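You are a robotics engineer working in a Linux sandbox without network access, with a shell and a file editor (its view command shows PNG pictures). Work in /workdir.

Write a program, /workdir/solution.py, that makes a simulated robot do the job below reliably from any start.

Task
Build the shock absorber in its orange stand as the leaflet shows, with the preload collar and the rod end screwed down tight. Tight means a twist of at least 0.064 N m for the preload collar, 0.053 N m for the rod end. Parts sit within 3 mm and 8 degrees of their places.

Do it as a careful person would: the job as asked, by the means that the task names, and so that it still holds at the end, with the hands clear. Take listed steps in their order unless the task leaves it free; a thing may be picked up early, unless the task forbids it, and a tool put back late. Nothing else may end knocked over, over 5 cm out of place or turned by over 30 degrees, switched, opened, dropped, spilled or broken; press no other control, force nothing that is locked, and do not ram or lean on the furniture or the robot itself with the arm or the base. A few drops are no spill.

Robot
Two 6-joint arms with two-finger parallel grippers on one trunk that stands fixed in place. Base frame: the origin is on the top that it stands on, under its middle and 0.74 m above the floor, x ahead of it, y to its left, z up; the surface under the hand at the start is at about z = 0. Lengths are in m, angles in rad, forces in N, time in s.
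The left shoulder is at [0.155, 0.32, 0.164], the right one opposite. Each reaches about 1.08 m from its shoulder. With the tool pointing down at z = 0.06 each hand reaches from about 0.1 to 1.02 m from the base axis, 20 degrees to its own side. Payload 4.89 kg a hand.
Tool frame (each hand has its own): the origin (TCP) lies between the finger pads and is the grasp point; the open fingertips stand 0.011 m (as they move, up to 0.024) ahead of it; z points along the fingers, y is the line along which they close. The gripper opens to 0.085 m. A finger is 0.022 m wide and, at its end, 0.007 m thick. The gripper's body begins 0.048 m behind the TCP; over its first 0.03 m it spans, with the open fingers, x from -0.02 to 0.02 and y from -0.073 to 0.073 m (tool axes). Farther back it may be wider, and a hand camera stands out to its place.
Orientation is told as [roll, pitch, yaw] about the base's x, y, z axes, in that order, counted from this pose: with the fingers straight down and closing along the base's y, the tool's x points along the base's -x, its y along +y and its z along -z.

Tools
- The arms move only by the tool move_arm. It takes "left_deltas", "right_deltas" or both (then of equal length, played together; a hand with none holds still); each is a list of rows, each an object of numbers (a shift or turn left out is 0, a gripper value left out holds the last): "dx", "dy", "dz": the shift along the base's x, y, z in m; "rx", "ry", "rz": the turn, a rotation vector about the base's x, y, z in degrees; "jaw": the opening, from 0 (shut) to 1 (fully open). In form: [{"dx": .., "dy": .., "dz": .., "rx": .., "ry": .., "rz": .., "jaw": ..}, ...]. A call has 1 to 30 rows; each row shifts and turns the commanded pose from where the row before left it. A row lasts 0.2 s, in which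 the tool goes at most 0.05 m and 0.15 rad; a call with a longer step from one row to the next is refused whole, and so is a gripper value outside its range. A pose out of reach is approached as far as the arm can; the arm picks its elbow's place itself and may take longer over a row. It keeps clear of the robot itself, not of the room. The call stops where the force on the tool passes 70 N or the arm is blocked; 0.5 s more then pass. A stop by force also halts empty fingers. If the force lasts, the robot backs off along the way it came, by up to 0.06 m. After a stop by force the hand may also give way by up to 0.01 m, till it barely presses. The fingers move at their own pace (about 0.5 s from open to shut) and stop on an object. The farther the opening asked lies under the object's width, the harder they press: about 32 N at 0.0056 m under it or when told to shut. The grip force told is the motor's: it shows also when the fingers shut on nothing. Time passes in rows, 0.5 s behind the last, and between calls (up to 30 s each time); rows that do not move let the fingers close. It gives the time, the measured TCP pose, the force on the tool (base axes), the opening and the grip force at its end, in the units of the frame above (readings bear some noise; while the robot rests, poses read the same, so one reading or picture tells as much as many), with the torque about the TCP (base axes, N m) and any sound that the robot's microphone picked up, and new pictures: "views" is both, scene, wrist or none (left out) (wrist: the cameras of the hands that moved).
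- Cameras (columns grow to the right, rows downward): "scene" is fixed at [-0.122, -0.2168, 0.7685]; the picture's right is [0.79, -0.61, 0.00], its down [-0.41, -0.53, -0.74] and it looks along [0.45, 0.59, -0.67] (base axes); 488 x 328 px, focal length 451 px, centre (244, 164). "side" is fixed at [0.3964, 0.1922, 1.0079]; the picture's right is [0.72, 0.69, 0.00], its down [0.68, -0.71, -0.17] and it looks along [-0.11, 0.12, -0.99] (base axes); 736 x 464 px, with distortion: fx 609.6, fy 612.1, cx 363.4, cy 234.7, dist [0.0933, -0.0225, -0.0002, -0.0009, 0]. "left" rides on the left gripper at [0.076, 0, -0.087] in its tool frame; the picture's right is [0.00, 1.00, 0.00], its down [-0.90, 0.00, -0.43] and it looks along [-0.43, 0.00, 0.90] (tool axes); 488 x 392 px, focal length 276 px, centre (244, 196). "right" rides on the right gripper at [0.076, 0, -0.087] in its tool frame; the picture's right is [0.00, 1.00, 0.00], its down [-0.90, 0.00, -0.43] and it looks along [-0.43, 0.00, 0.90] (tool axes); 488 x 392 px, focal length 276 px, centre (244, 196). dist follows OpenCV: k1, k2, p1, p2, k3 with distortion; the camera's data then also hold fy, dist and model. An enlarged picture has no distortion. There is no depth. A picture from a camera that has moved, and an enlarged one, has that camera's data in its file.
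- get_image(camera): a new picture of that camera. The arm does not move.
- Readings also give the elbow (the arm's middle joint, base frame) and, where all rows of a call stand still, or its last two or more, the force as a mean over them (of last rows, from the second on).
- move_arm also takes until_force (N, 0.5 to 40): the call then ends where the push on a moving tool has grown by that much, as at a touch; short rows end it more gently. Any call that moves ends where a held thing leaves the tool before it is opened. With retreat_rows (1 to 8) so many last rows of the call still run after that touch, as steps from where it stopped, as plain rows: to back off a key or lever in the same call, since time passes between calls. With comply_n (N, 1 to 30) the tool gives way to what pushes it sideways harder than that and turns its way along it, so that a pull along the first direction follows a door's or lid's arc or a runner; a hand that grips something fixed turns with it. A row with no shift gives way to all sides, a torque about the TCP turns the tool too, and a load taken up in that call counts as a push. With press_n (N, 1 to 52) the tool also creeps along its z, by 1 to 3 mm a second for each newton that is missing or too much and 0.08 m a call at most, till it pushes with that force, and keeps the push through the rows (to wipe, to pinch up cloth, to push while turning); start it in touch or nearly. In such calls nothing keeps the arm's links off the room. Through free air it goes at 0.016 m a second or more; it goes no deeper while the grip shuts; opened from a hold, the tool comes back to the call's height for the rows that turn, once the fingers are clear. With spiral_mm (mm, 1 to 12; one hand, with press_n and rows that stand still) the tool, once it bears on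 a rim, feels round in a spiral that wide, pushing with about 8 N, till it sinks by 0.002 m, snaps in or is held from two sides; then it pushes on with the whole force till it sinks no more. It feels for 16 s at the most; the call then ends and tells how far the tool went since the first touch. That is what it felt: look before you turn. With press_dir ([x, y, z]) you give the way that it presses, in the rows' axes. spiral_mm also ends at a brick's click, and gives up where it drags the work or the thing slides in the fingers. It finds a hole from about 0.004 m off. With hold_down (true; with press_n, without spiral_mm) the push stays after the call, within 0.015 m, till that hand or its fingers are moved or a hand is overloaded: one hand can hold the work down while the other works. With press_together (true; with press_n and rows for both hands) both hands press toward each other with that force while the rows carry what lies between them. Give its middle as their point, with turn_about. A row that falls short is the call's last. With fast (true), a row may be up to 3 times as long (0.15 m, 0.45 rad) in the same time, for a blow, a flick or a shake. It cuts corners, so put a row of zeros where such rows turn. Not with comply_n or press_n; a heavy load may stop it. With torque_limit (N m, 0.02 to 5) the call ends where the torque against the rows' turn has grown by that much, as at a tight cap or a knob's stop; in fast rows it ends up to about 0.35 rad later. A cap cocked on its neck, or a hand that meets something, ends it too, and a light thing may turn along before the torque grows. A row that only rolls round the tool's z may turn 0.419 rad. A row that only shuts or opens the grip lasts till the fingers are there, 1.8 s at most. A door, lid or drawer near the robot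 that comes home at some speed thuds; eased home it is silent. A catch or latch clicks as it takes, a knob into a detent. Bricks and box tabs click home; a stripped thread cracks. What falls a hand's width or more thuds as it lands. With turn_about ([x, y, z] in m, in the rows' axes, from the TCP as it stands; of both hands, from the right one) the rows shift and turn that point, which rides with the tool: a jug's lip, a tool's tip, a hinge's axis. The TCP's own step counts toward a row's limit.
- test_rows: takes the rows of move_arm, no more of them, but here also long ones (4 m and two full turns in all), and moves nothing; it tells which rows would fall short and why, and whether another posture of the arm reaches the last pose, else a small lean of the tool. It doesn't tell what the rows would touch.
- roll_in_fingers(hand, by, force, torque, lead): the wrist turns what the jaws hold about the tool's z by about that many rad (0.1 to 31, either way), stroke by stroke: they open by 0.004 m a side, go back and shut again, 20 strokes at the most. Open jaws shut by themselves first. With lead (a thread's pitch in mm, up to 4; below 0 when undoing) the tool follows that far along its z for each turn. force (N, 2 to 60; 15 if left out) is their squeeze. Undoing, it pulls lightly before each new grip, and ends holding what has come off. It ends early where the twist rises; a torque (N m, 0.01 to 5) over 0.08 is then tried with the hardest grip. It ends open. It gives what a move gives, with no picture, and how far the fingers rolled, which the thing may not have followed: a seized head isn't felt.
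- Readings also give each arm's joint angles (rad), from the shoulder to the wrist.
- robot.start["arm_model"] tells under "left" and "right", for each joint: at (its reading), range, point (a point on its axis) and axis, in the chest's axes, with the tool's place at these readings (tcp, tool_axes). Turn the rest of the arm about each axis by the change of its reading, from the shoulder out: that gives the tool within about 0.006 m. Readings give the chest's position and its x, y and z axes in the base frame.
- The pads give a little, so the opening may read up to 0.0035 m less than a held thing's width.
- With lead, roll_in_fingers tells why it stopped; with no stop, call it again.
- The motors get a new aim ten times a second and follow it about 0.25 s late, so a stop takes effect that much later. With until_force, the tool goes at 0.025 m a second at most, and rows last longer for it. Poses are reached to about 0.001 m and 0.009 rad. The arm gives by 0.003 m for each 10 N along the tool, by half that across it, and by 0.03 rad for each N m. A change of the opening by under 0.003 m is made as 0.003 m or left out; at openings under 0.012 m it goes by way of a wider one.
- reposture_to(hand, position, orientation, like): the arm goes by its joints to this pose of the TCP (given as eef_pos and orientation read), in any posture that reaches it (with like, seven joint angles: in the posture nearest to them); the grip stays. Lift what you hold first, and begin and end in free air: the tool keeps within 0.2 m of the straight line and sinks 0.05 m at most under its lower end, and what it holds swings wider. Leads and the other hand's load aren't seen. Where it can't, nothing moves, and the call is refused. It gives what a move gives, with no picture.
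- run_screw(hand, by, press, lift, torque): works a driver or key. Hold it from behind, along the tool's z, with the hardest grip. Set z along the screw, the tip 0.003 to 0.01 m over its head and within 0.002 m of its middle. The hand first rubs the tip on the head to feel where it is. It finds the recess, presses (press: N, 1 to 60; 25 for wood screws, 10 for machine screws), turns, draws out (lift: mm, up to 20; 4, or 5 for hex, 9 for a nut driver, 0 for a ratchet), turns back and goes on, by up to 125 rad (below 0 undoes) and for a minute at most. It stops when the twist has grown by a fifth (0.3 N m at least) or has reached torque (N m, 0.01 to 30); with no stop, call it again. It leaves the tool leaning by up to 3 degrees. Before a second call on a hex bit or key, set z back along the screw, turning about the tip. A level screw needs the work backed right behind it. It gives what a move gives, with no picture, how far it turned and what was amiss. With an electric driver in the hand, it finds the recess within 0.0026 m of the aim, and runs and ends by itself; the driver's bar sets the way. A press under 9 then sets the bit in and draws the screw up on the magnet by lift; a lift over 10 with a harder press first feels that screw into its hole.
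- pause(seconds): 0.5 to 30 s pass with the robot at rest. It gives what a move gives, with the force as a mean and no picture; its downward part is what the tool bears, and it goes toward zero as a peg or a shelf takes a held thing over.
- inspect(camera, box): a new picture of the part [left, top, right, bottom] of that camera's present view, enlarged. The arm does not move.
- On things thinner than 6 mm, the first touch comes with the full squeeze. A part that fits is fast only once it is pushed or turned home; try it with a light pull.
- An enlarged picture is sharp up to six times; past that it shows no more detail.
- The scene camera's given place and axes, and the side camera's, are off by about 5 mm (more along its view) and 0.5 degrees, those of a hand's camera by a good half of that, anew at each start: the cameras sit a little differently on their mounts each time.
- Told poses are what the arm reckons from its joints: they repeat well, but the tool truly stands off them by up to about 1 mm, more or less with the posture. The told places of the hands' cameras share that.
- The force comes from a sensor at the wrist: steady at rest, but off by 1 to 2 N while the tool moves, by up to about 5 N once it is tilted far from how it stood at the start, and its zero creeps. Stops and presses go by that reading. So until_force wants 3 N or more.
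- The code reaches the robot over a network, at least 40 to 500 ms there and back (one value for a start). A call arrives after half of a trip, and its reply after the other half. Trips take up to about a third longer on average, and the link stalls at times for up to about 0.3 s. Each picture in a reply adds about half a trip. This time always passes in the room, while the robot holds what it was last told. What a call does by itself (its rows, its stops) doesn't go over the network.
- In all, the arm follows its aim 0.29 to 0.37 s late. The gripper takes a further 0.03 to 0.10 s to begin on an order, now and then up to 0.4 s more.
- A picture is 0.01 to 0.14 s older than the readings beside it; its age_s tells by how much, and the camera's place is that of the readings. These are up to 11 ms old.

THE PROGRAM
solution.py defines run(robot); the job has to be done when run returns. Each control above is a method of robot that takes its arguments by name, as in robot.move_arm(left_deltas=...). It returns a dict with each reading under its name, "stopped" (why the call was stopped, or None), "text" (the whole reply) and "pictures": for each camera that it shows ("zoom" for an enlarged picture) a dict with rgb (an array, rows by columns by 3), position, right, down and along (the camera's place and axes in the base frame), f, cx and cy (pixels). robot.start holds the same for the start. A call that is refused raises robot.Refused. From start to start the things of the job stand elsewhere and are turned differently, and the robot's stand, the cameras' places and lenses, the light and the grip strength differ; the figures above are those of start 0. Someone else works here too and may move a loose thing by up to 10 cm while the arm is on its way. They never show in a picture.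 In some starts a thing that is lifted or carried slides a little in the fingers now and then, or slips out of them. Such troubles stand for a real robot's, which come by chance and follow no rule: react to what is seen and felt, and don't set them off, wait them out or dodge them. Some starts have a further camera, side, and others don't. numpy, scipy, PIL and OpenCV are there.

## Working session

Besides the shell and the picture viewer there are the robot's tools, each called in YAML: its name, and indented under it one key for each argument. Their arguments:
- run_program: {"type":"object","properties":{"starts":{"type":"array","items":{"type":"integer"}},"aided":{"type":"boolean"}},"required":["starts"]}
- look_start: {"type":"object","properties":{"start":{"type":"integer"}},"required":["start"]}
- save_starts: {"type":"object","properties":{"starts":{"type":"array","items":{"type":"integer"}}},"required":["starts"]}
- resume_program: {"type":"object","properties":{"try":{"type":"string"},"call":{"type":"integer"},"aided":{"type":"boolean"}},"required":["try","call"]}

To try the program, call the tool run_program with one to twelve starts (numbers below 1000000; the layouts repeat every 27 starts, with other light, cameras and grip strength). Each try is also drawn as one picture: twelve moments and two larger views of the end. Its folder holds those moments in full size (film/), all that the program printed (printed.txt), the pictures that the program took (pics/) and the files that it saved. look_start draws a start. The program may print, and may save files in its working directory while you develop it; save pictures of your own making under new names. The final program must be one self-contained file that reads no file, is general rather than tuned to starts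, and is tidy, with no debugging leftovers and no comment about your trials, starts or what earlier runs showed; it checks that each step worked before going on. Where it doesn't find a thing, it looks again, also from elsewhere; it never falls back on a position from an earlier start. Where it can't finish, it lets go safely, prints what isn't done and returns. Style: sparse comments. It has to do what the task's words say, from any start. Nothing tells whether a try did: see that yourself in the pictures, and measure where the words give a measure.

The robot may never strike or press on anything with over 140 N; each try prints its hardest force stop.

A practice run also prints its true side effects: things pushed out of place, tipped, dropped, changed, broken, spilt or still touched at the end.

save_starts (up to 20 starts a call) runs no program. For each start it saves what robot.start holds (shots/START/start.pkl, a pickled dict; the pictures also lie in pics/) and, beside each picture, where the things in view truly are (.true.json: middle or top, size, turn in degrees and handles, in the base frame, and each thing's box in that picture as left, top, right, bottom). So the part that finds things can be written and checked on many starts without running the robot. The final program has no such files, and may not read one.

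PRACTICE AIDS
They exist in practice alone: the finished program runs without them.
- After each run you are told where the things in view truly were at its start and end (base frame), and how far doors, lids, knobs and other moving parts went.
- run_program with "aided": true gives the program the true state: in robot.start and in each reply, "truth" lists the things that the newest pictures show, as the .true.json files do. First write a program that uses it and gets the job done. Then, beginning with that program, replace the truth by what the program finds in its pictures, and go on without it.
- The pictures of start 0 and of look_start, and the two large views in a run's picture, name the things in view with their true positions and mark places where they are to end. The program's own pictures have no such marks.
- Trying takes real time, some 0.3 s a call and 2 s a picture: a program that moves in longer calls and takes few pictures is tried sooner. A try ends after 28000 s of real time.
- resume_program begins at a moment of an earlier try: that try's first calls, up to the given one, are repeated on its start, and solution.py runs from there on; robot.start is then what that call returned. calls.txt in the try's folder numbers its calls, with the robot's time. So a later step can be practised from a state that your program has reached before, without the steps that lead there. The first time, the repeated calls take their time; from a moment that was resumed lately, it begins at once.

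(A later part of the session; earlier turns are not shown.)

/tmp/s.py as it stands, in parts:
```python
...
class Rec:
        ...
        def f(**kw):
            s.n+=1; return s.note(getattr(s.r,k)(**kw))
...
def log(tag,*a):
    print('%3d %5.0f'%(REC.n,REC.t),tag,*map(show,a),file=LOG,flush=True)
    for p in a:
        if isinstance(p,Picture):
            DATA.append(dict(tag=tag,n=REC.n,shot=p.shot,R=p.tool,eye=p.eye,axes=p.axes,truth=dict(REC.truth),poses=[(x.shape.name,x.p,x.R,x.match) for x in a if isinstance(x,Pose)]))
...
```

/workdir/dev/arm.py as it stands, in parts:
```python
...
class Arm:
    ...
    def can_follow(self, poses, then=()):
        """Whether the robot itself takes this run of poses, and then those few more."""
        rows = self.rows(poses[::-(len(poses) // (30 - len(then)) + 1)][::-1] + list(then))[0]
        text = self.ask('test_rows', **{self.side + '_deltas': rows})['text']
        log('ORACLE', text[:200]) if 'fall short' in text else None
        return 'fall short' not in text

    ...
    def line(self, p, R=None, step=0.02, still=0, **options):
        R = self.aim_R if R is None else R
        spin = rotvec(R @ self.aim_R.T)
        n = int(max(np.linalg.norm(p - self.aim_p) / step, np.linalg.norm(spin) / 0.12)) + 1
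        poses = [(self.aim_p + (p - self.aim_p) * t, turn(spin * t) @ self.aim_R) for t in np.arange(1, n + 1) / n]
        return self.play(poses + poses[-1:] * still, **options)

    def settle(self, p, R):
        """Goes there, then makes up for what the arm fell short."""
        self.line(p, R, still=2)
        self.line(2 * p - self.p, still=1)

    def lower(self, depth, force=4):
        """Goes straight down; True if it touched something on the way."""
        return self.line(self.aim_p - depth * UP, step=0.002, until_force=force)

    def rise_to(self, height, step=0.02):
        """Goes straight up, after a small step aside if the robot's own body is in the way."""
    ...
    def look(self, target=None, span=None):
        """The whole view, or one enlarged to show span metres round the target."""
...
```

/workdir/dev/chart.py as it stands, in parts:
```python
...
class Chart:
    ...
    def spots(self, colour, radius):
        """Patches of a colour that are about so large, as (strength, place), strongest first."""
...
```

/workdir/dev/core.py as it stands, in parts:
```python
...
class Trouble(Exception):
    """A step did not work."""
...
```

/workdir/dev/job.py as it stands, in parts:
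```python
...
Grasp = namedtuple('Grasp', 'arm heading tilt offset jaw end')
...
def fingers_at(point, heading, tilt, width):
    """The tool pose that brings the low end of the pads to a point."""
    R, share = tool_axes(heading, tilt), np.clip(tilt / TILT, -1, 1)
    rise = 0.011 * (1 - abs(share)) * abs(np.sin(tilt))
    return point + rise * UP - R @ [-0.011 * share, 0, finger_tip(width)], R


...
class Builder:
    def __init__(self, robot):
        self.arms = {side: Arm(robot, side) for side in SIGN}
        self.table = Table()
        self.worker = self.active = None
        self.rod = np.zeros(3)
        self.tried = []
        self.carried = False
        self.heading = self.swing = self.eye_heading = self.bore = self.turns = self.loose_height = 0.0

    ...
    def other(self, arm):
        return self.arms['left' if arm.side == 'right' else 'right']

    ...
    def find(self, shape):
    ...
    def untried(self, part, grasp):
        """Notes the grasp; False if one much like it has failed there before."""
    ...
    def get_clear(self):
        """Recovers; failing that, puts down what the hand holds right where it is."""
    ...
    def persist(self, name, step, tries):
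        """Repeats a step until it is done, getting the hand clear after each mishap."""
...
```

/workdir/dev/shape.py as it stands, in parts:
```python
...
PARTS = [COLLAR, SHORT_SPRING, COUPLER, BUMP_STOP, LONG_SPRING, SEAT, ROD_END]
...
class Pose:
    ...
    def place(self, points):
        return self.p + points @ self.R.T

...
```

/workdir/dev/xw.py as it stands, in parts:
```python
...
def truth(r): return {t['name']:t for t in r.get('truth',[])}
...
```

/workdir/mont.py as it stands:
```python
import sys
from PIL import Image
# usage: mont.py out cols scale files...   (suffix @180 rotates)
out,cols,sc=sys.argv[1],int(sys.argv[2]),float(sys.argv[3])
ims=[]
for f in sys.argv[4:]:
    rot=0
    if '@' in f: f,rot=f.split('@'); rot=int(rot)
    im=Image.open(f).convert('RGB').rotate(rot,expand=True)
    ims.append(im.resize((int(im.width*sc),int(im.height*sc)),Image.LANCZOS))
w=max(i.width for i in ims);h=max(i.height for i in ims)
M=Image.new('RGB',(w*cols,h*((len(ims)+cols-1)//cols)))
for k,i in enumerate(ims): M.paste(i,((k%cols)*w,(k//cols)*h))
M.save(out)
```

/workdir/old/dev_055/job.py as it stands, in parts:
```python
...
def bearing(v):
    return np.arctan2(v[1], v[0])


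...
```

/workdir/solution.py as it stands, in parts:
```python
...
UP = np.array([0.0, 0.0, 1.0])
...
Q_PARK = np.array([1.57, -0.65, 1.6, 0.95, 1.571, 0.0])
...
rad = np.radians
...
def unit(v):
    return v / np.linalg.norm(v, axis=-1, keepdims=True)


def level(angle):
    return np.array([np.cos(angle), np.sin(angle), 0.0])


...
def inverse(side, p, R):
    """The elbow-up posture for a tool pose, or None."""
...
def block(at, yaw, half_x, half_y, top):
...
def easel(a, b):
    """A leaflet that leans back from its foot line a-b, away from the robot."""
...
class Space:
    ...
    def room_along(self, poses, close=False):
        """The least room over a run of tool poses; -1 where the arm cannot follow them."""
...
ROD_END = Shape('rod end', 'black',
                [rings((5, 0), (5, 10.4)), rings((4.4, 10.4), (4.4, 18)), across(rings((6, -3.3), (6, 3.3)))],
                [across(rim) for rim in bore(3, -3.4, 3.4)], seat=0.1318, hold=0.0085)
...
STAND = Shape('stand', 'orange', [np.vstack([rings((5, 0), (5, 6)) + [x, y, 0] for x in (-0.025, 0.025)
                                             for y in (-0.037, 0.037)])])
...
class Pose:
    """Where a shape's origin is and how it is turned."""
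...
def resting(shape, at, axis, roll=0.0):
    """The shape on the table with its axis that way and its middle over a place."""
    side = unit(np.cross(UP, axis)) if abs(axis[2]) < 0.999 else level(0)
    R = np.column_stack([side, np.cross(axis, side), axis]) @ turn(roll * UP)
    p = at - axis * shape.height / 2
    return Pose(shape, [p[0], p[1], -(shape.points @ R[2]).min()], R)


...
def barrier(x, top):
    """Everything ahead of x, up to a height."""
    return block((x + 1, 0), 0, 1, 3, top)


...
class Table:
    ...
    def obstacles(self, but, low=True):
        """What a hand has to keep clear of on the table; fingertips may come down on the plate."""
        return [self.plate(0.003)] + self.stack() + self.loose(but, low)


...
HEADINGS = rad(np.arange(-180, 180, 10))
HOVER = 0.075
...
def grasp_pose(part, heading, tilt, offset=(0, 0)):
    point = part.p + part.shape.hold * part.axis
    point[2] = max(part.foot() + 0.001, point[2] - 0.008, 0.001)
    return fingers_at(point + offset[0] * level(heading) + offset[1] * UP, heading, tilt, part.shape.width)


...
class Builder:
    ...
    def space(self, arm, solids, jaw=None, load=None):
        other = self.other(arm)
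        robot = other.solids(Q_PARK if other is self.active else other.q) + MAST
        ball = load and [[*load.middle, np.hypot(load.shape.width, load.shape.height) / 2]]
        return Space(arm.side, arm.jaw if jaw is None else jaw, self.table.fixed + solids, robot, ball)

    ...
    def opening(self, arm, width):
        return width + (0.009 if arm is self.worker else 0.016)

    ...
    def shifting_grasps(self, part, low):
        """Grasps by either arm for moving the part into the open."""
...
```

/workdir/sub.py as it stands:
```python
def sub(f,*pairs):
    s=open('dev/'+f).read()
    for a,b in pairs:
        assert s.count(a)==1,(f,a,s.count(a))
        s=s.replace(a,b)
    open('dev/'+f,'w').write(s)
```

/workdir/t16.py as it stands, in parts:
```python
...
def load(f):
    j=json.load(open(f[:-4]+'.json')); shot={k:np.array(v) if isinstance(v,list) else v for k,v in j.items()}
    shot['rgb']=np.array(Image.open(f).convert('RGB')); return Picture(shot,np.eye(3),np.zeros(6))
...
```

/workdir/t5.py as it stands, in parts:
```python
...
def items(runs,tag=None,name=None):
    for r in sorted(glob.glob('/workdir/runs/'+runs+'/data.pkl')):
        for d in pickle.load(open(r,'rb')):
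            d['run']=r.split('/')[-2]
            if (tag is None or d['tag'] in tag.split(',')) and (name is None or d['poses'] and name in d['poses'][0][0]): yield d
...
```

View /workdir/runs/069_start159/film.png

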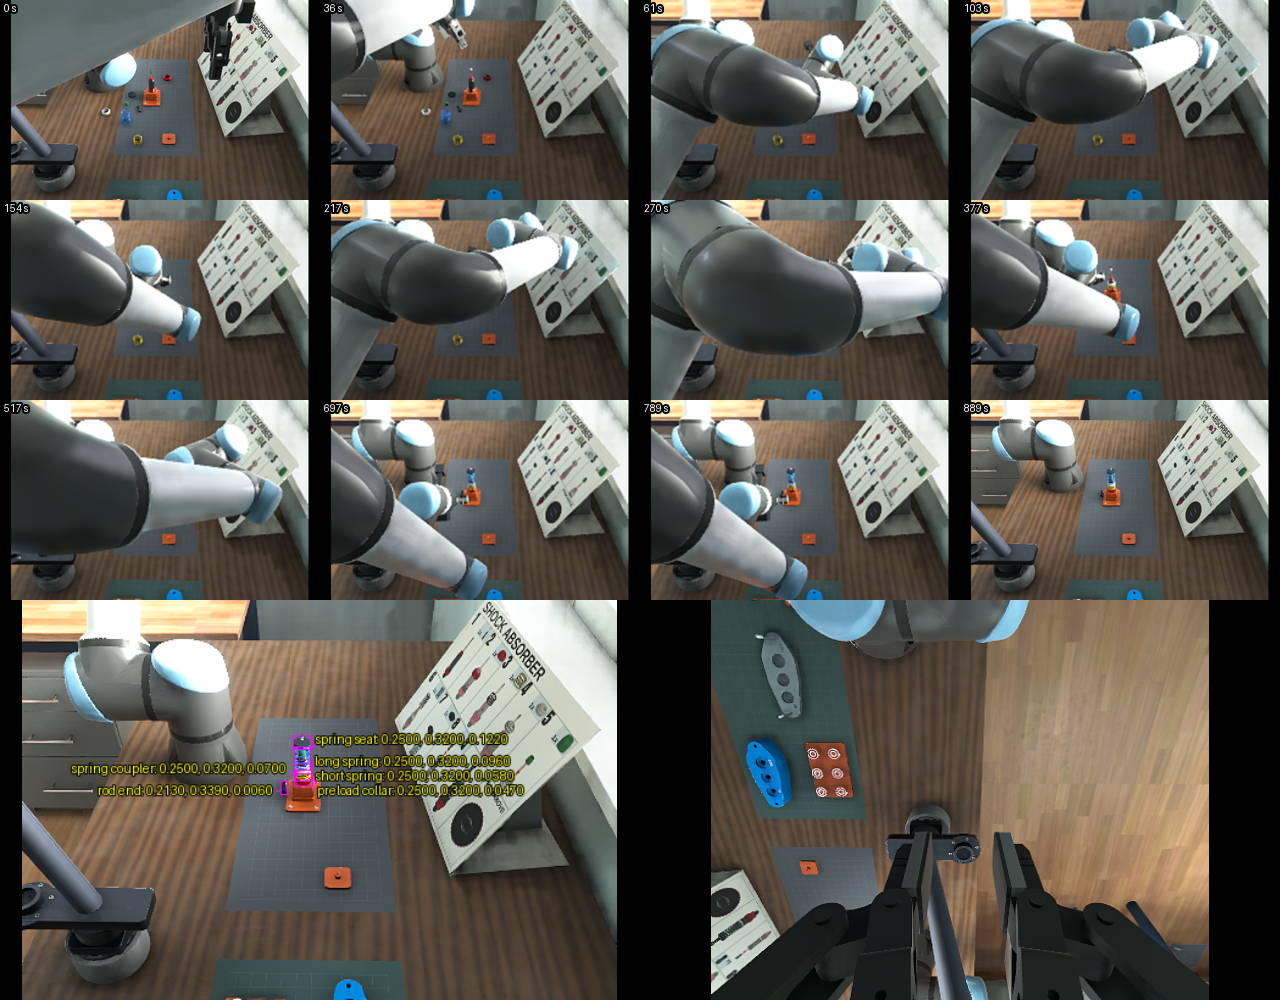

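```bash
cd /workdir && ls runs/069_start159/pics | grep png | tail -66 | head -22; python3 mont.py m.png 3 0.9 $(ls runs/069_start159/pics/*png | tail -60 | head -12); sed -n 305,352p runs/069_start159/calls.txt | tr '\n' ';'
```

```text
273_zoom.png
278_right.png
279_zoom.png
282_zoom.png
294_zoom.png
305_zoom.png
309_right.png
310_zoom.png
315_zoom.png
333_right.png
334_zoom.png
337_zoom.png
349_zoom.png
358_zoom.png
362_right.png
363_zoom.png
367_right.png
368_zoom.png
371_zoom.png
385_right.png
386_zoom.png
391_zoom.png
305 497.5 s move_arm;306 497.6 s inspect;307 499.1 s move_arm;308 500.3 s move_arm;309 504.1 s move_arm;310 505.3 s move_arm;311 505.4 s test_rows;312 506.5 s move_arm;313 506.6 s test_rows;314 510.1 s move_arm;315 510.2 s inspect;316 510.7 s test_rows;317 511.8 s move_arm;318 514.0 s move_arm;319 514.0 s get_image;320 514.4 s inspect;321 515.1 s test_rows;322 516.9 s move_arm;323 517.0 s get_image;324 517.3 s inspect;325 518.0 s test_rows;326 522.7 s move_arm;327 522.8 s inspect;328 523.9 s move_arm;329 525.9 s move_arm;330 527.1 s move_arm;331 529.4 s move_arm;332 530.5 s move_arm;333 530.6 s test_rows;334 532.1 s move_arm;335 532.4 s test_rows;336 535.1 s move_arm;337 536.2 s move_arm;338 536.5 s test_rows;339 539.0 s move_arm;340 540.1 s move_arm;341 540.2 s get_image;342 540.6 s inspect;343 542.6 s test_rows;344 546.4 s move_arm;345 547.5 s move_arm;346 547.6 s inspect;347 549.0 s move_arm;348 549.1 s test_rows;349 550.3 s move_arm;350 552.0 s move_arm;351 552.1 s get_image;352 552.5 s inspect;
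```

View /workdir/m.png

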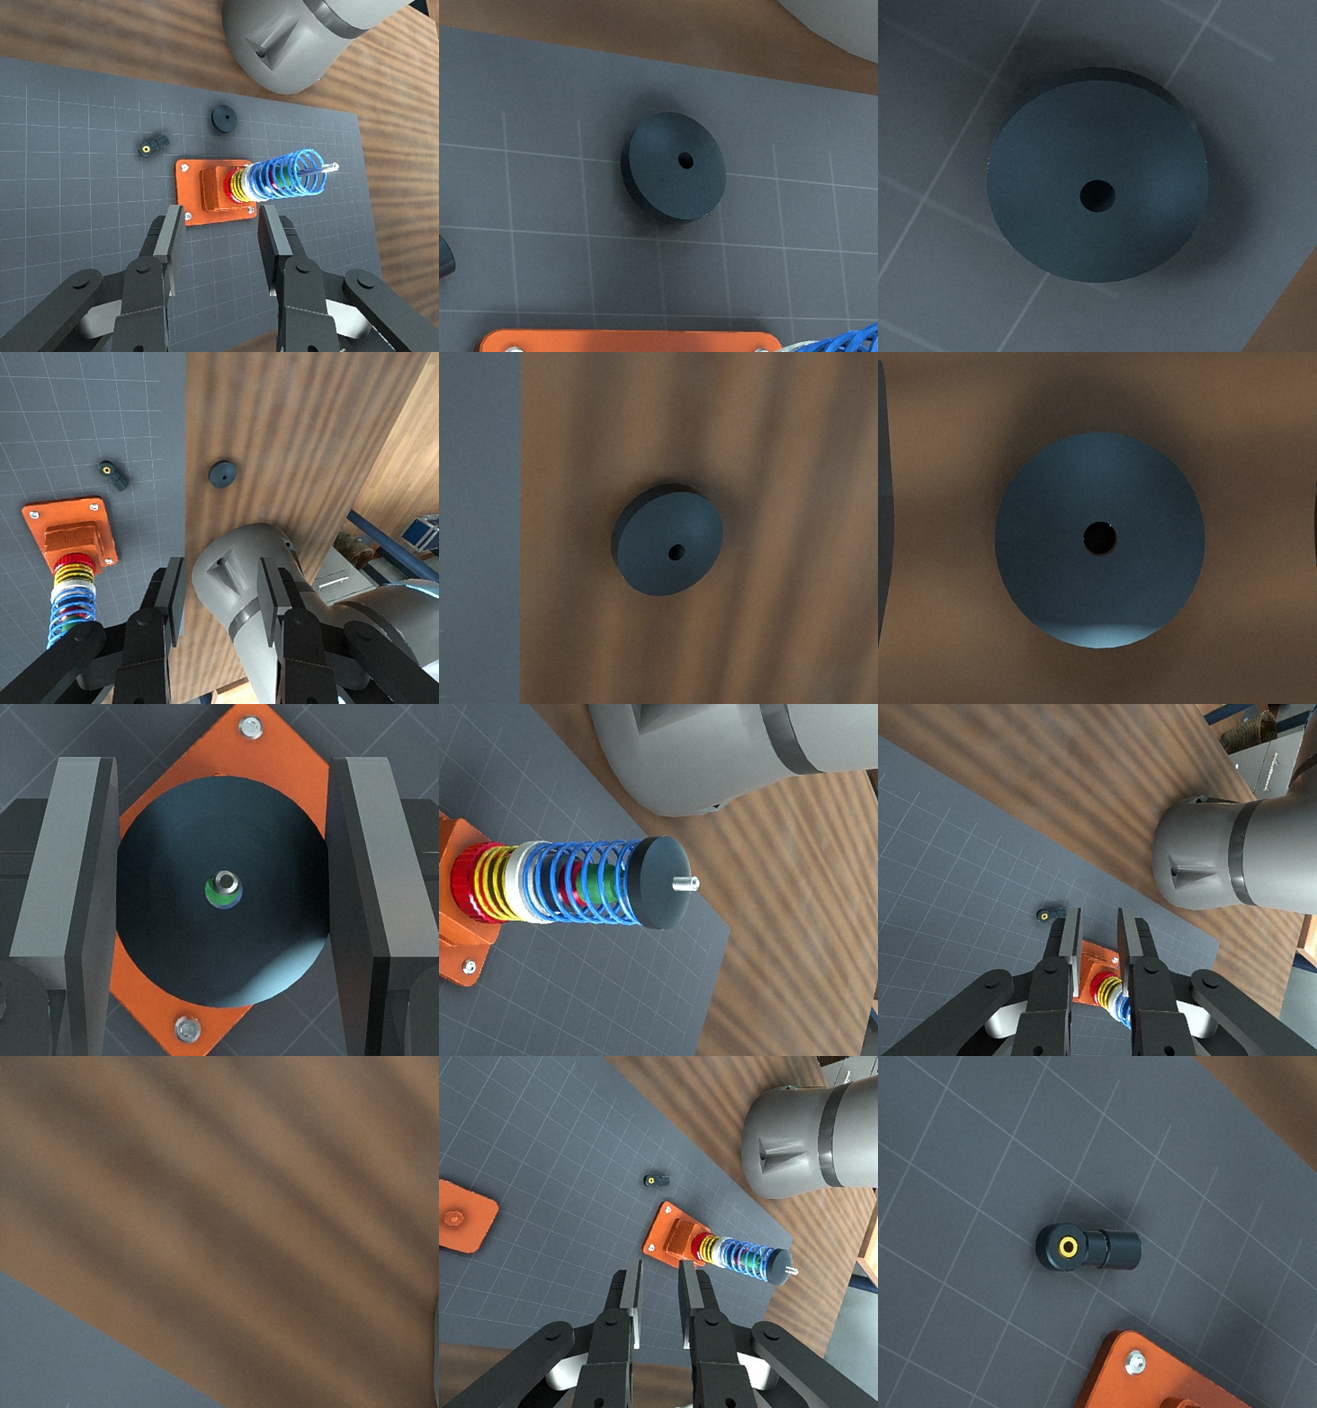

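```bash
cd /workdir && ls runs/069_start159/pics | grep png | tail -48 | head -12; python3 mont.py m.png 3 0.9 $(ls runs/069_start159/pics/*png | tail -48 | head -9); cat dev/e29.py; cat dev/hook.py
```

```text
371_zoom.png
385_right.png
386_zoom.png
391_zoom.png
396_right.png
397_zoom.png
402_right.png
403_zoom.png
409_right.png
410_zoom.png
415_right.png
416_zoom.png
def experiment(robot):
    rng=np.random.default_rng(int(abs(robot.start['right_eef_pos'][0])*1e4)+int(time.time())%1000)
    real_fetch, done = Builder.fetch, set()
    def awkward(self, arm):
        table, shape = self.table, arm.held.shape
        space = self.space(arm, table.obstacles(arm.p), self.opening(arm, max(shape.width, arm.width)))
        tilt = np.arctan2(arm.R[2, 0], -arm.R[2, 2])
        others = table.loose(arm.p) + [table.plate()]
        for n in range(40):
            kind = rng.choice(['shoulder']*3+['mast','leaflet'])
            a = rng.uniform(-np.pi, np.pi)
            if kind == 'shoulder':
                c = min((shoulder(s)*[1,1,0] for s in SIGN), key=lambda c: apart(c, table.stand.p))
                line = [c + r*level(a) for r in np.arange(0.095, 0.135, 0.002)]
            elif kind == 'mast':
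                line = [np.array([-0.008,0,0]) + r*level(a/2.2) for r in np.arange(0.08, 0.14, 0.002)]
            else:
                y = rng.uniform(-0.15, 0.2)
                line = [table.stand.p*[1,1,0] + [x, y, 0] for x in np.arange(0.3, 0.1, -0.002)]
                line = [at for at in line if 0.02 < table.fixed[0](at) < 0.045]
            line = [at for at in line if apart(at, table.stand.p) < 0.3 and at[0] > 0.04 and min(s(at) for s in others) > shape.width/2+0.006]
            for at in line:
                for heading in rng.permutation(HEADINGS):
                    R = tool_axes(heading, tilt); part = arm.held.on_tool(np.zeros(3), R)
                    p = at - part.middle; p[2] = max(-part.foot(), 0.0015-(hand_balls(arm.width)[:, :3] @ R[2] - hand_balls(arm.width)[:, 3]).min())
                    if space.room_along([(p + z * UP, R) for z in (0, 0.03, HOVER)], close=True) > 0 and self.go(arm, [(p + HOVER * UP, R)], dip=HOVER):
                        log('AWKWARD', shape.name, kind, at, apart(at, c) if kind=='shoulder' else '')
                        arm.line(p + 0.014 * UP); arm.lower(0.014); self.release(arm)
                        table.spots[shape] = [(1.0, at)]
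                        arm.rise_to(arm.aim_p[2] + HOVER, 0.01)
                        return True
        return False
    def fetch(self, shape):
        got = real_fetch(self, shape)
        if got and shape not in done:
            done.add(shape)
            if awkward(self, self.worker): return False
        return got
    Builder.fetch = fetch
    real_run(robot)


import pickle,time,traceback
np.set_printoptions(precision=4, suppress=True, linewidth=200)
class Rec:
    def __init__(s,robot): s.r=robot; s.start=robot.start; s.Refused=robot.Refused; s.truth={}; s.n=0; s.note(robot.start)
    def note(s,r):
        s.t=r.get('t',getattr(s,'t',0)); s.last=r
        for t in r.get('truth') or []:
            n=t['name']
            if n=='leaflet' and abs(t['yaw']+90)<.1 and t['centre'][0] in(0.619,0.569) and t['centre'][1]<-0.3: n='leaflet2'
            s.truth[n]=dict(t,n=s.n)
        for w in ('crack','thud','click'):
            if w in r.get('text',''): log('SOUND',[l for l in r['text'].splitlines() if w in l])
        if r.get('stopped') and 'as was asked' not in r['stopped']: log('STOP',r['stopped'][:150])
        return r
    def __getattr__(s,k):
        def f(**kw):
            s.n+=1; return s.note(getattr(s.r,k)(**kw))
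        return f
DATA=[]; REC=None; LOG=None
def show(a):
    if isinstance(a,Pose):
        s='<%s %s ax %s m %.2f'%(a.shape.name,(a.middle*1000).round(1),a.axis.round(2),a.match)
        if a.shape is STAND: s+=' yaw %.1f'%np.degrees(bearing(a.R[:,0]))
        t=REC.truth.get('shock body' if a.shape in (STAND,CAP,ROD_TIP) else a.shape.name)
        if t: s+=' err %s tilt %s%s'%(((a.middle-t['centre'])*1000).round(1)[:3 if a.shape in PARTS else 2],t['tilt'],'' if t['n']>=REC.n-1 else ' OLD')
        return s+'>'
    return '' if isinstance(a,Picture) else str(a)
def log(tag,*a):
    print('%3d %5.0f'%(REC.n,REC.t),tag,*map(show,a),file=LOG,flush=True)
    for p in a:
        if isinstance(p,Picture):
            DATA.append(dict(tag=tag,n=REC.n,shot=p.shot,R=p.tool,eye=p.eye,axes=p.axes,truth=dict(REC.truth),poses=[(x.shape.name,x.p,x.R,x.match) for x in a if isinstance(x,Pose)]))
real_run=run
def run(robot):
    global REC,LOG
    LOG=open('log.txt','w'); REC=Rec.__new__(Rec); REC.__init__(robot)
    try: (globals().get('experiment') or real_run)(REC)
    except Exception: traceback.print_exc(); print(traceback.format_exc()[-900:])
    pickle.dump(DATA,open('data.pkl','wb'))
    print('calls',REC.n,'t',REC.t,'cpu %.0f'%time.process_time())
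```

View /workdir/m.png

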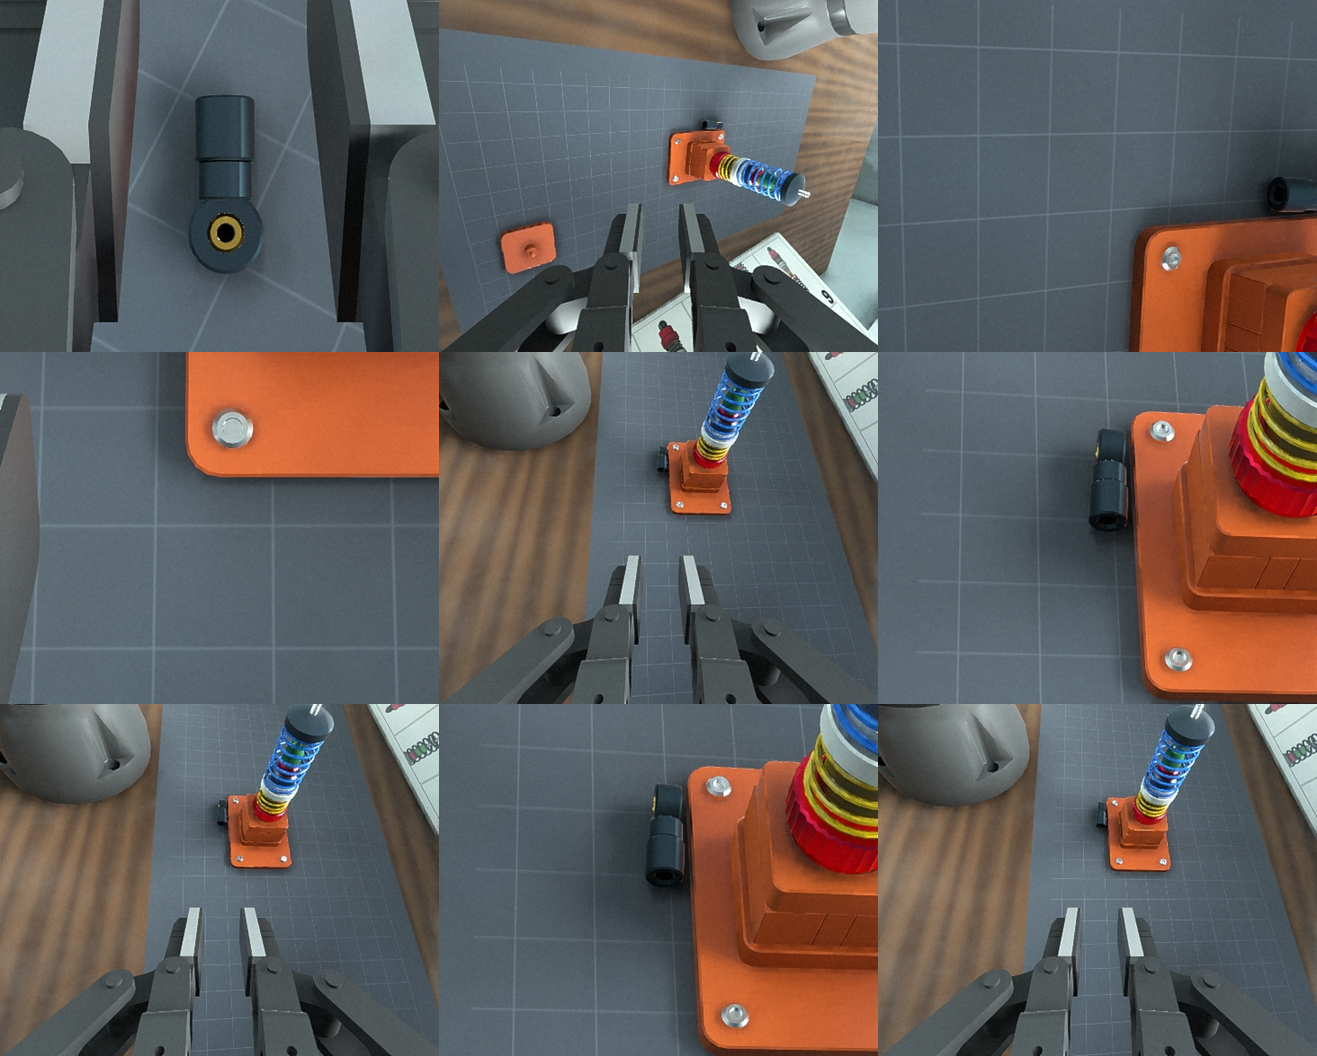

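```bash
cd /workdir && cat feas.py | head -60; ls shots | head -30; cat dv.py
```

```text
import sys,time; sys.path.insert(0,'dev')
from core import *
from lay import layout
SZ={'short spring':(.0135,.018),'long spring':(.0135,.046),'preload collar':(.015,.0125),'spring coupler':(.014,.013),'bump stop':(.0065,.013),'spring seat':(.014,.012),'rod end':(.013,.012)}
ORDER=['preload collar','short spring','spring coupler','bump stop','long spring','spring seat']
TOP=[.04,.052,.066,.076,.105,.118,.13]
def world(s):
    th=layout(s)
    if 'shock body' in th: S=np.array(th['shock body']['centre'])*[1,1,0]
    else: S=np.array(th['peg stand']['centre'])*[1,1,0]+[-.06,.19,0]
    base=[block(S,0,.031,.038,.007),block(S,0,.02,.02,.037),post(S,.012,.092),post(S,.002,.135),block(S+[.06,-.19,0],0,.02,.02,.017),
      block(S+[1.4,0,0],0,1,3,.2),block(S+[1.45,0,0],0,1,3,2),block(S+[0,-.83,0],0,.12,.48,.05),easel(S+[.22,-.48,0],S+[.22,-.9,0])]
    L=th.get('leaflet',dict(centre=S+[.31,.1,0],yaw=-90))
    a=rad(L['yaw']); c=np.array(L['centre'])*[1,1,0]-.0965*level(a+np.pi/2)
    base.append(easel(c-.21*level(a),c+.21*level(a)))
    return th,S,base
def parked(side):
    k=links(side,Q_PARK)
    return [rod(a[0],b[0],r) for a,b,r in arm_rods(side,k)]+list(trunk(side))+MAST+[rod(k['tcp'][0],k['tcp'][0]-.2*k['R'][0][:,2],.09)]
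TILT=rad(38.6)
if __name__=='__main__':
  for s in range(27):
    th,S,base=world(s)
    print('==',s,S)
    for i,n in enumerate(ORDER):
        if n not in th: continue
        P=np.array(th[n]['centre'])*[1,1,0]
        sol=base+[post(th[m]['centre'],*SZ[m]) for m in ORDER[i+1:]+['rod end'] if m in th]+[post(S,.015,TOP[i])]
        line='   %-15s'%n
        for side in SIGN:
            jaw=2*SZ[n][0]+.008
            sp=Space(side,jaw,sol,parked('left' if side=='right' else 'right'))
            o=''
            for h in range(-180,180,10):
                R=tool_axes(rad(h),TILT); p=P+[0,0,.001 if n!='long spring' else .02]-R@[-.011,0,finger_tip(jaw-.008)]
                r=sp.room_along([(p+z*UP,R) for z in (0,.01,.02,.03,.05)],tips=.001,hand=.003,floor=-.01)
                o+='#' if r>0 else '.' if r==-1 else 'x'
            line+=' '+side[0]+':'+o
        far='left' if S[1]<0 else 'right'
        if '#' not in line.split(far[0]+':')[-1][:36]: print(line,'NONE' if '#' not in line else '')
0
1
10
11
12
13
14
15
16
17
18
19
2
20
21
22
23
24
25
26
27
28
29
3
30
31
4
5
54
55
import pickle,sys,glob,numpy as np,cv2
def load(run): return pickle.load(open(glob.glob(f'/workdir/runs/{run}')[0]+'/data.pkl','rb'))
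def sheet(ims,cols,sc,out='m.png',labels=None):
    ims=[cv2.resize(i,None,fx=sc,fy=sc,interpolation=cv2.INTER_AREA) for i in ims]
    h=max(i.shape[0] for i in ims);w=max(i.shape[1] for i in ims)
    M=np.zeros((h*((len(ims)+cols-1)//cols),w*cols,3),np.uint8)
    for k,i in enumerate(ims):
        if labels: cv2.putText(i,str(labels[k]),(3,13),0,.42,(255,255,0),1)
        M[k//cols*h:k//cols*h+i.shape[0],k%cols*w:k%cols*w+i.shape[1]]=i
    cv2.imwrite('/workdir/'+out,M[...,::-1])
```

```bash
cd /workdir && cat > g1.py <<'E'
import pickle,sys,time,numpy as np
import solution as S
from solution import *
class Fake:
    start=pickle.load(open('shots/24/start.pkl','rb'))
    Refused=Exception
def setup(stand,leaf=None,top=0.129):
    b=Builder(Fake()); t=b.table
    t.stand=Pose(STAND,[*stand,0]); t.stack_top=top
    at=t.stand.p
    c,a=leaf or (at+[0.303,0.039,0],rad(-83))
    c=np.array(c)*[1,1,0]-.0965*level(a+np.pi/2)
    unseen = [block(at + [x, y, 0], 0, 1, 1, top) for x, top in ((1.15, 0.27), (0.5, 0.075)) for y in (-1.45, 1.45)]
    t.fixed=[easel(c-.21*level(a),c+.21*level(a)),barrier(at[0]+.39,3)]+unseen
    b.worker=b.arms['left' if at[1]<0 else 'right']; b.active=b.worker
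    b.rod=np.r_[at[:2],.135]
    for arm in b.arms.values(): arm.q=Q_PARK.copy()
    t.spots={ROD_END:[]}
    return b
if __name__=='__main__':
    b=setup((.25,.32))
    part=resting(ROD_END,np.array([.213,.339,0]),unit(level(rad(88))+.06*UP),np.pi/2)
    t0=time.time()
    gs=list(b.shifting_grasps(part,True))
    print(len(gs),time.time()-t0)
    for g in gs[:20]: print(g.arm.side,np.degrees(g[1:3]).round(),g.offset,round(g.jaw,3))
    for side,arm in b.arms.items():
      for tilt in (0,6,-6,12,-12,18,-18,25,-25,38,-36):
        best=[]
        for h in HEADINGS:
          for off in ((0,0),(.006,0),(-.006,0),(0,.005),(.006,.005),(-.006,.005)):
            spokes = (part.shape.points - part.shape.hold * UP) @ part.R.T
            w=2 * np.abs(spokes @ level(h + np.pi / 2)).max()
            p,R=grasp_pose(part,h,rad(tilt),off)
            sp=b.space(arm,b.table.obstacles(part.middle),b.opening(arm,w))
            best.append((sp.room_along([(p + z * UP, R) for z in (0, 0.012, 0.03, 0.05, HOVER)], close=True).round(4) if inverse(side,p,R) is not None and sp.room_along([(p + z * UP, R) for z in (0, 0.012, 0.03, 0.05, HOVER)], close=True)!=-1.0 else -1,round(np.degrees(h)),off))
        print(side,tilt,sorted(best,reverse=True)[:3])
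E
python3 g1.py
```

```text
0 4.055424213409424
left 0 [(-1, 170, (0.006, 0.005)), (-1, 170, (0.006, 0)), (-1, 170, (0, 0.005))]
left 6 [(-1, 170, (0.006, 0.005)), (-1, 170, (0.006, 0)), (-1, 170, (0, 0.005))]
left -6 [(-1, 170, (0.006, 0.005)), (-1, 170, (0.006, 0)), (-1, 170, (0, 0.005))]
left 12 [(np.float64(-0.0331), 170, (0.006, 0.005)), (np.float64(-0.0331), 150, (0.006, 0.005)), (np.float64(-0.0332), -170, (-0.006, 0.005))]
left -12 [(np.float64(-0.0324), 0, (-0.006, 0.005)), (np.float64(-0.0331), -10, (-0.006, 0.005)), (np.float64(-0.0331), -30, (-0.006, 0.005))]
left 18 [(np.float64(-0.0274), 100, (-0.006, 0.005)), (np.float64(-0.0329), 110, (-0.006, 0.005)), (np.float64(-0.0329), 110, (-0.006, 0))]
left -18 [(np.float64(-0.0274), -80, (0.006, 0.005)), (np.float64(-0.0329), -70, (0.006, 0.005)), (np.float64(-0.0329), -70, (0.006, 0))]
left 25 [(np.float64(-0.0213), 100, (-0.006, 0.005)), (np.float64(-0.0213), 100, (-0.006, 0)), (np.float64(-0.0248), 100, (0, 0.005))]
left -25 [(np.float64(-0.0213), -80, (0.006, 0.005)), (np.float64(-0.0213), -80, (0.006, 0)), (np.float64(-0.0248), -80, (0, 0.005))]
left 38 [(np.float64(-0.0153), 80, (-0.006, 0.005)), (np.float64(-0.0153), 80, (-0.006, 0)), (np.float64(-0.0165), 70, (-0.006, 0.005))]
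left -36 [(np.float64(-0.0153), -100, (0.006, 0.005)), (np.float64(-0.0153), -100, (0.006, 0)), (np.float64(-0.0209), -100, (0, 0.005))]
right 0 [(np.float64(-0.0146), -20, (-0.006, 0.005)), (np.float64(-0.0147), -10, (-0.006, 0.005)), (np.float64(-0.0147), -30, (-0.006, 0.005))]
right 6 [(np.float64(-0.0043), -50, (-0.006, 0.005)), (np.float64(-0.0044), 10, (-0.006, 0.005)), (np.float64(-0.0055), -60, (-0.006, 0.005))]
right -6 [(np.float64(-0.0116), -140, (0.006, 0.005)), (np.float64(-0.0116), -140, (0.006, 0)), (np.float64(-0.013), 100, (0.006, 0.005))]
right 12 [(np.float64(-0.0039), 20, (-0.006, 0.005)), (np.float64(-0.0041), 20, (-0.006, 0)), (np.float64(-0.0044), -40, (0.006, 0.005))]
right -12 [(np.float64(-0.0116), 90, (0.006, 0.005)), (np.float64(-0.0116), 90, (0.006, 0)), (np.float64(-0.0117), -140, (0.006, 0.005))]
right 18 [(np.float64(-0.0032), 10, (-0.006, 0.005)), (np.float64(-0.0038), 20, (-0.006, 0.005)), (np.float64(-0.0046), 10, (0, 0.005))]
right -18 [(np.float64(-0.0045), -170, (0.006, 0.005)), (np.float64(-0.0051), -160, (0.006, 0.005)), (np.float64(-0.0054), -170, (0.006, 0))]
right 25 [(np.float64(-0.0034), 20, (-0.006, 0.005)), (np.float64(-0.0034), 20, (-0.006, 0)), (np.float64(-0.0079), 30, (-0.006, 0.005))]
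right -25 [(np.float64(-0.0034), -160, (0.006, 0.005)), (np.float64(-0.0034), -160, (0.006, 0)), (np.float64(-0.0079), -150, (0.006, 0.005))]
right 38 [(np.float64(-0.0029), 20, (-0.006, 0.005)), (np.float64(-0.0037), 20, (-0.006, 0)), (np.float64(-0.0067), 30, (-0.006, 0.005))]
right -36 [(np.float64(-0.003), -160, (0.006, 0.005)), (np.float64(-0.003), -160, (0.006, 0)), (np.float64(-0.0069), -150, (0.006, 0.005))]
```

```bash
cd /workdir && cat dev/e28.py dev/e27.py dev/e24.py; grep -l "Builder(" dev/e*.py; cat mk.sh sub.py; ls runs/069_start169/pics/*png | tail -62 | tr '\n' ' ' | sed 's#runs/069_start169/pics/##g'
```

```text
def experiment(robot):
    global view_poses
    b=Builder(robot); b.persist('stand', b.prepare, 3); b.persist('collar', lambda: b.advance(COLLAR), 8)
    real=view_poses; out=[]
    for k in range(8):
        view_poses=lambda side,at,d,leans,hs: [(p,R) for i,(p,R) in enumerate(real(side,at,d,leans,hs)) if i//len(hs)==k]
        try: s=b.on_stack(COLLAR)
        except Trouble: continue
        a=b.worker; out.append('%4.0f: %.1f (%.2f)'%(np.degrees(bearing(a.p+a.R@CAMERA_AT-b.rod)),1000*(s.p[2]-COLLAR.seat),s.match) if s else 'none')
    view_poses=real
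    for e in (True,True):
        s=b.on_stack(COLLAR,e); a=b.worker; out.append('else %4.0f: %.1f'%(np.degrees(bearing(a.p+a.R@CAMERA_AT-b.rod)),1000*(s.p[2]-COLLAR.seat)))
    print(out, a.lens*1000)
def experiment(robot):
    fetch=Builder.fetch; state=[0]; edge=robot.start['pictures']['scene']['rgb'].astype(int).sum()%2
    def f(self,shape):
        if shape is not ROD_END or state[0]>edge: return fetch(self,shape)
        arm=self.worker
        if state[0]==0:
            if not fetch(self,shape): return False
            u=Builder.useful_grasps
            self.set_down(arm,np.arctan2(arm.held.axis[0],-arm.held.axis[2])); log('STOOD UP')
        else:
            find=Builder.find
            def turned(self,shape):
                p,fl=find(self,shape); return p.moved(0*UP,np.pi/2*UP),fl
            part,flat=turned(self,shape)
            g=next(iter(self.free_grasps(arm,part,True,[-37])))
            p,R=grasp_pose(part,g.heading,g.tilt); self.travel(arm,(p+HOVER*UP,R),g.jaw); self.take(arm,part,p,R); arm.line(arm.aim_p+HOVER*UP)
            self.set_down(arm,rad(50)); log('ON EDGE')
        state[0]+=1
        return False
    Builder.fetch=f
    print('edge',edge)
    real_run(robot)
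def experiment(robot):
    rng=np.random.default_rng(int(abs(robot.start['pictures']['scene']['rgb'].astype(int).sum())%100000))
    dropped=set(); play=Arm.play
    def drop_play(self,poses,jaw=None,**o):
        if self.held and jaw is None and not o and len(poses)>7 and self.held.shape.name not in dropped and abs(self.aim_p[2]-poses[-1][0][2])+apart(self.aim_p,poses[-1][0])>.08:
            dropped.add(self.held.shape.name)
            if rng.random()<.8:
                k=rng.integers(1,len(poses)-3); play(self,poses[:k]); n=self.held.shape.name; j=self.jaw; self.held=None
                play(self,poses[k:k+2],self.width+.012); self.grip(j); robot.pause(seconds=2)
                log('DROPPED',n,self.p)
                raise Trouble('it slipped out of the fingers')
        return play(self,poses,jaw,**o)
    Arm.play=drop_play
    real_run(robot)
dev/e20.py
dev/e22.py
dev/e26.py
dev/e28.py
#!/bin/bash
cd /workdir/dev; cat core.py pic.py chart.py shape.py arm.py job.py hook.py "$@" > ../solution.py; python3 -m py_compile ../solution.py; python3 -m pyflakes ../solution.py 2>/dev/null
def sub(f,*pairs):
    s=open('dev/'+f).read()
    for a,b in pairs:
        assert s.count(a)==1,(f,a,s.count(a))
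        s=s.replace(a,b)
    open('dev/'+f,'w').write(s)
224_right.png 225_zoom.png 229_right.png 230_zoom.png 233_zoom.png 245_zoom.png 255_zoom.png 260_right.png 261_zoom.png 264_zoom.png 276_zoom.png 285_zoom.png 289_right.png 290_zoom.png 294_zoom.png 305_zoom.png 316_zoom.png 320_right.png 321_zoom.png 324_zoom.png 336_zoom.png 345_zoom.png 349_right.png 350_zoom.png 354_right.png 355_zoom.png 358_zoom.png 376_right.png 377_zoom.png 381_zoom.png 392_zoom.png 396_zoom.png 403_zoom.png 409_zoom.png 415_zoom.png 421_zoom.png 427_zoom.png 434_zoom.png 440_zoom.png 446_zoom.png 452_zoom.png 458_zoom.png 464_zoom.png 471_zoom.png 477_zoom.png 483_zoom.png 489_zoom.png 495_zoom.png 501_zoom.png 508_zoom.png 514_zoom.png 520_zoom.png 526_zoom.png 542_zoom.png 546_right.png 547_zoom.png 550_zoom.png 562_zoom.png 567_zoom.png 573_zoom.png 578_zoom.png 643_zoom.png 
```

```bash
cd /workdir && P=runs/069_start169/pics; python3 mont.py m.png 4 0.66 $(for n in 355 358 377 381 392 396 403 409 440 526 542 547 550 562 567 578; do echo $P/${n}_zoom.png; done)
```

```text
(no output)
```

View /workdir/m.png

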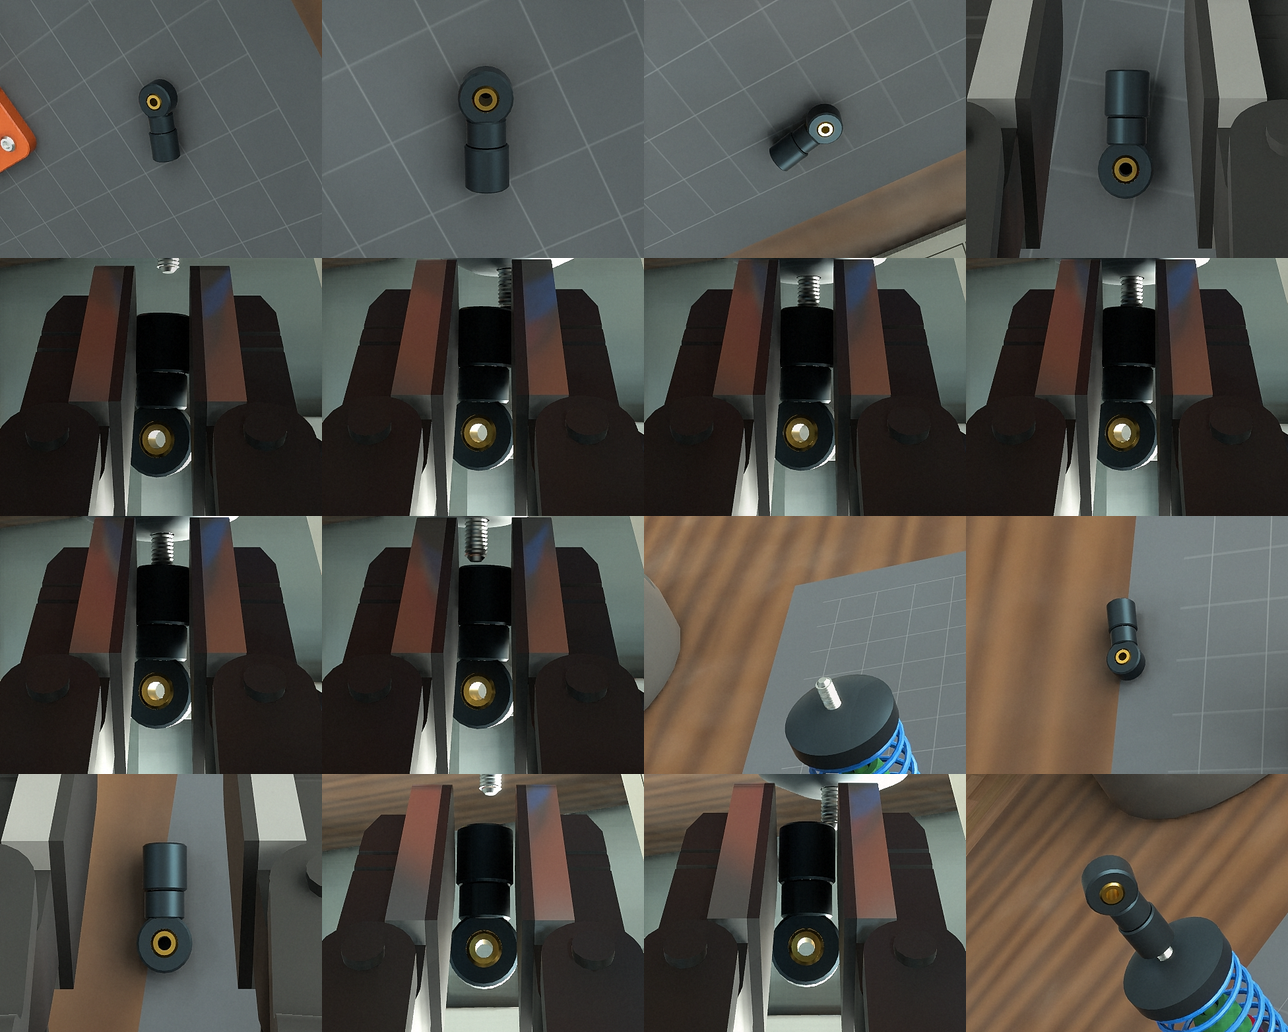

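```bash
cd /workdir && python3 - <<'E'
from sub import sub
sub('job.py',("""    def fetch(self, shape):
""","""    def drag(self, part):
        \"\"\"Draws a part that the fingers cannot get round toward the open, under the shut fingertips.\"\"\"
        top = np.r_[part.middle[:2], part.place(part.shape.points)[:, 2].max()]
        for arm in (self.worker, self.other(self.worker)):
            space = self.space(arm, self.table.obstacles(part.middle), 0.0)
            trails = part.middle + np.array([np.linspace(0 * UP, 0.05 * level(a), 8) for a in HEADINGS[::2]])
            rooms = np.minimum.reduce([solid(trails) for solid in space.solids + space.robot_solids])
            ways = [trails[i, -1] - part.middle for i in np.argsort(-rooms[:, -1])
                    if rooms[i].min() > min(rooms[i, 0], part.shape.width / 2) - 0.001]
            for way, tilt in product(ways[:4], rad([0, 38, -38, 50, 15, -15])):
                found = []
                for heading in HEADINGS:
                    p, R = fingers_at(top, heading, tilt, 0)
                    poses = [(p + z * UP, R) for z in (HOVER, 0.04, 0.02)] + [(p + s * way, R) for s in (0, 0.5, 1)]
                    found.append((space.room_along(poses + [(p + way + HOVER * UP, R)], close=True), heading, poses))
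                for room, heading, poses in sorted(found, key=lambda f: -f[0])[:6:2]:
                    if room <= 0 or not self.untried(part, Grasp(arm, heading, tilt, tuple(way > 0), 0, None)):
                        continue
                    if self.go(arm, poses[:1], 0.0, dip=HOVER) and arm.can_follow(poses[1:]):
                        log('drag', arm.side, way, np.degrees([heading, tilt]), room, part)
                        arm.settle(poses[3][0] + 0.006 * UP, poses[3][1])
                        touched = arm.lower(0.011)
                        log('dragging', touched, arm.p - poses[3][0], arm.force)
                        if touched:
                            arm.line(arm.p + way, step=0.005, until_force=12)
                            self.table.spots[part.shape] = [(1.0, part.middle * [1, 1, 0] + way)]
                        log('dragged', arm.p - poses[3][0], arm.force)
                        arm.rise_to(arm.aim_p[2] + HOVER, 0.01)
                        return True
        return False

    def fetch(self, shape):
"""),
("""        self.tried = []
        raise Trouble('the fingers cannot get round it')
""","""        if self.drag(part):
            return False
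        self.tried = []
        raise Trouble('the fingers cannot get round it')
"""))
E
cat > dev/e30.py <<'E'
def experiment(robot):
    b=Builder(robot); b.persist('stand', b.prepare, 3)
    for shape in PARTS:
        for k in range(2):
            try:
                part,flat=b.find(shape)
                c0=np.array(REC.truth[shape.name]['centre']); t0=time.process_time()
                ok=b.drag(part); b.tried=[]
                b.active.look(); T=REC.truth[shape.name]
                print(shape.name,ok,'moved',((np.array(T['centre'])-c0)*1000).round(),'tilt',T['tilt'],'cpu %.0f'%(time.process_time()-t0))
            except Trouble as e:
                print(shape.name,e); b.get_clear()
E
./mk.sh e30.py; cat > g2.py <<'E'
from g1 import *
b=setup((.25,.32))
part=resting(ROD_END,np.array([.213,.339,0]),unit(level(rad(88))+.06*UP),np.pi/2)
S.log=lambda *a: None
def go(arm,poses,jaw,dip): print('go',arm.side,poses[0][0],np.degrees(bearing(poses[0][1][:,0])),np.degrees(np.arcsin(poses[0][1][2,0]))); return False
b.go=go
t0=time.time(); print(b.drag(part),time.time()-t0)
E
python3 g2.py
```

```text
False 2.5846989154815674
```

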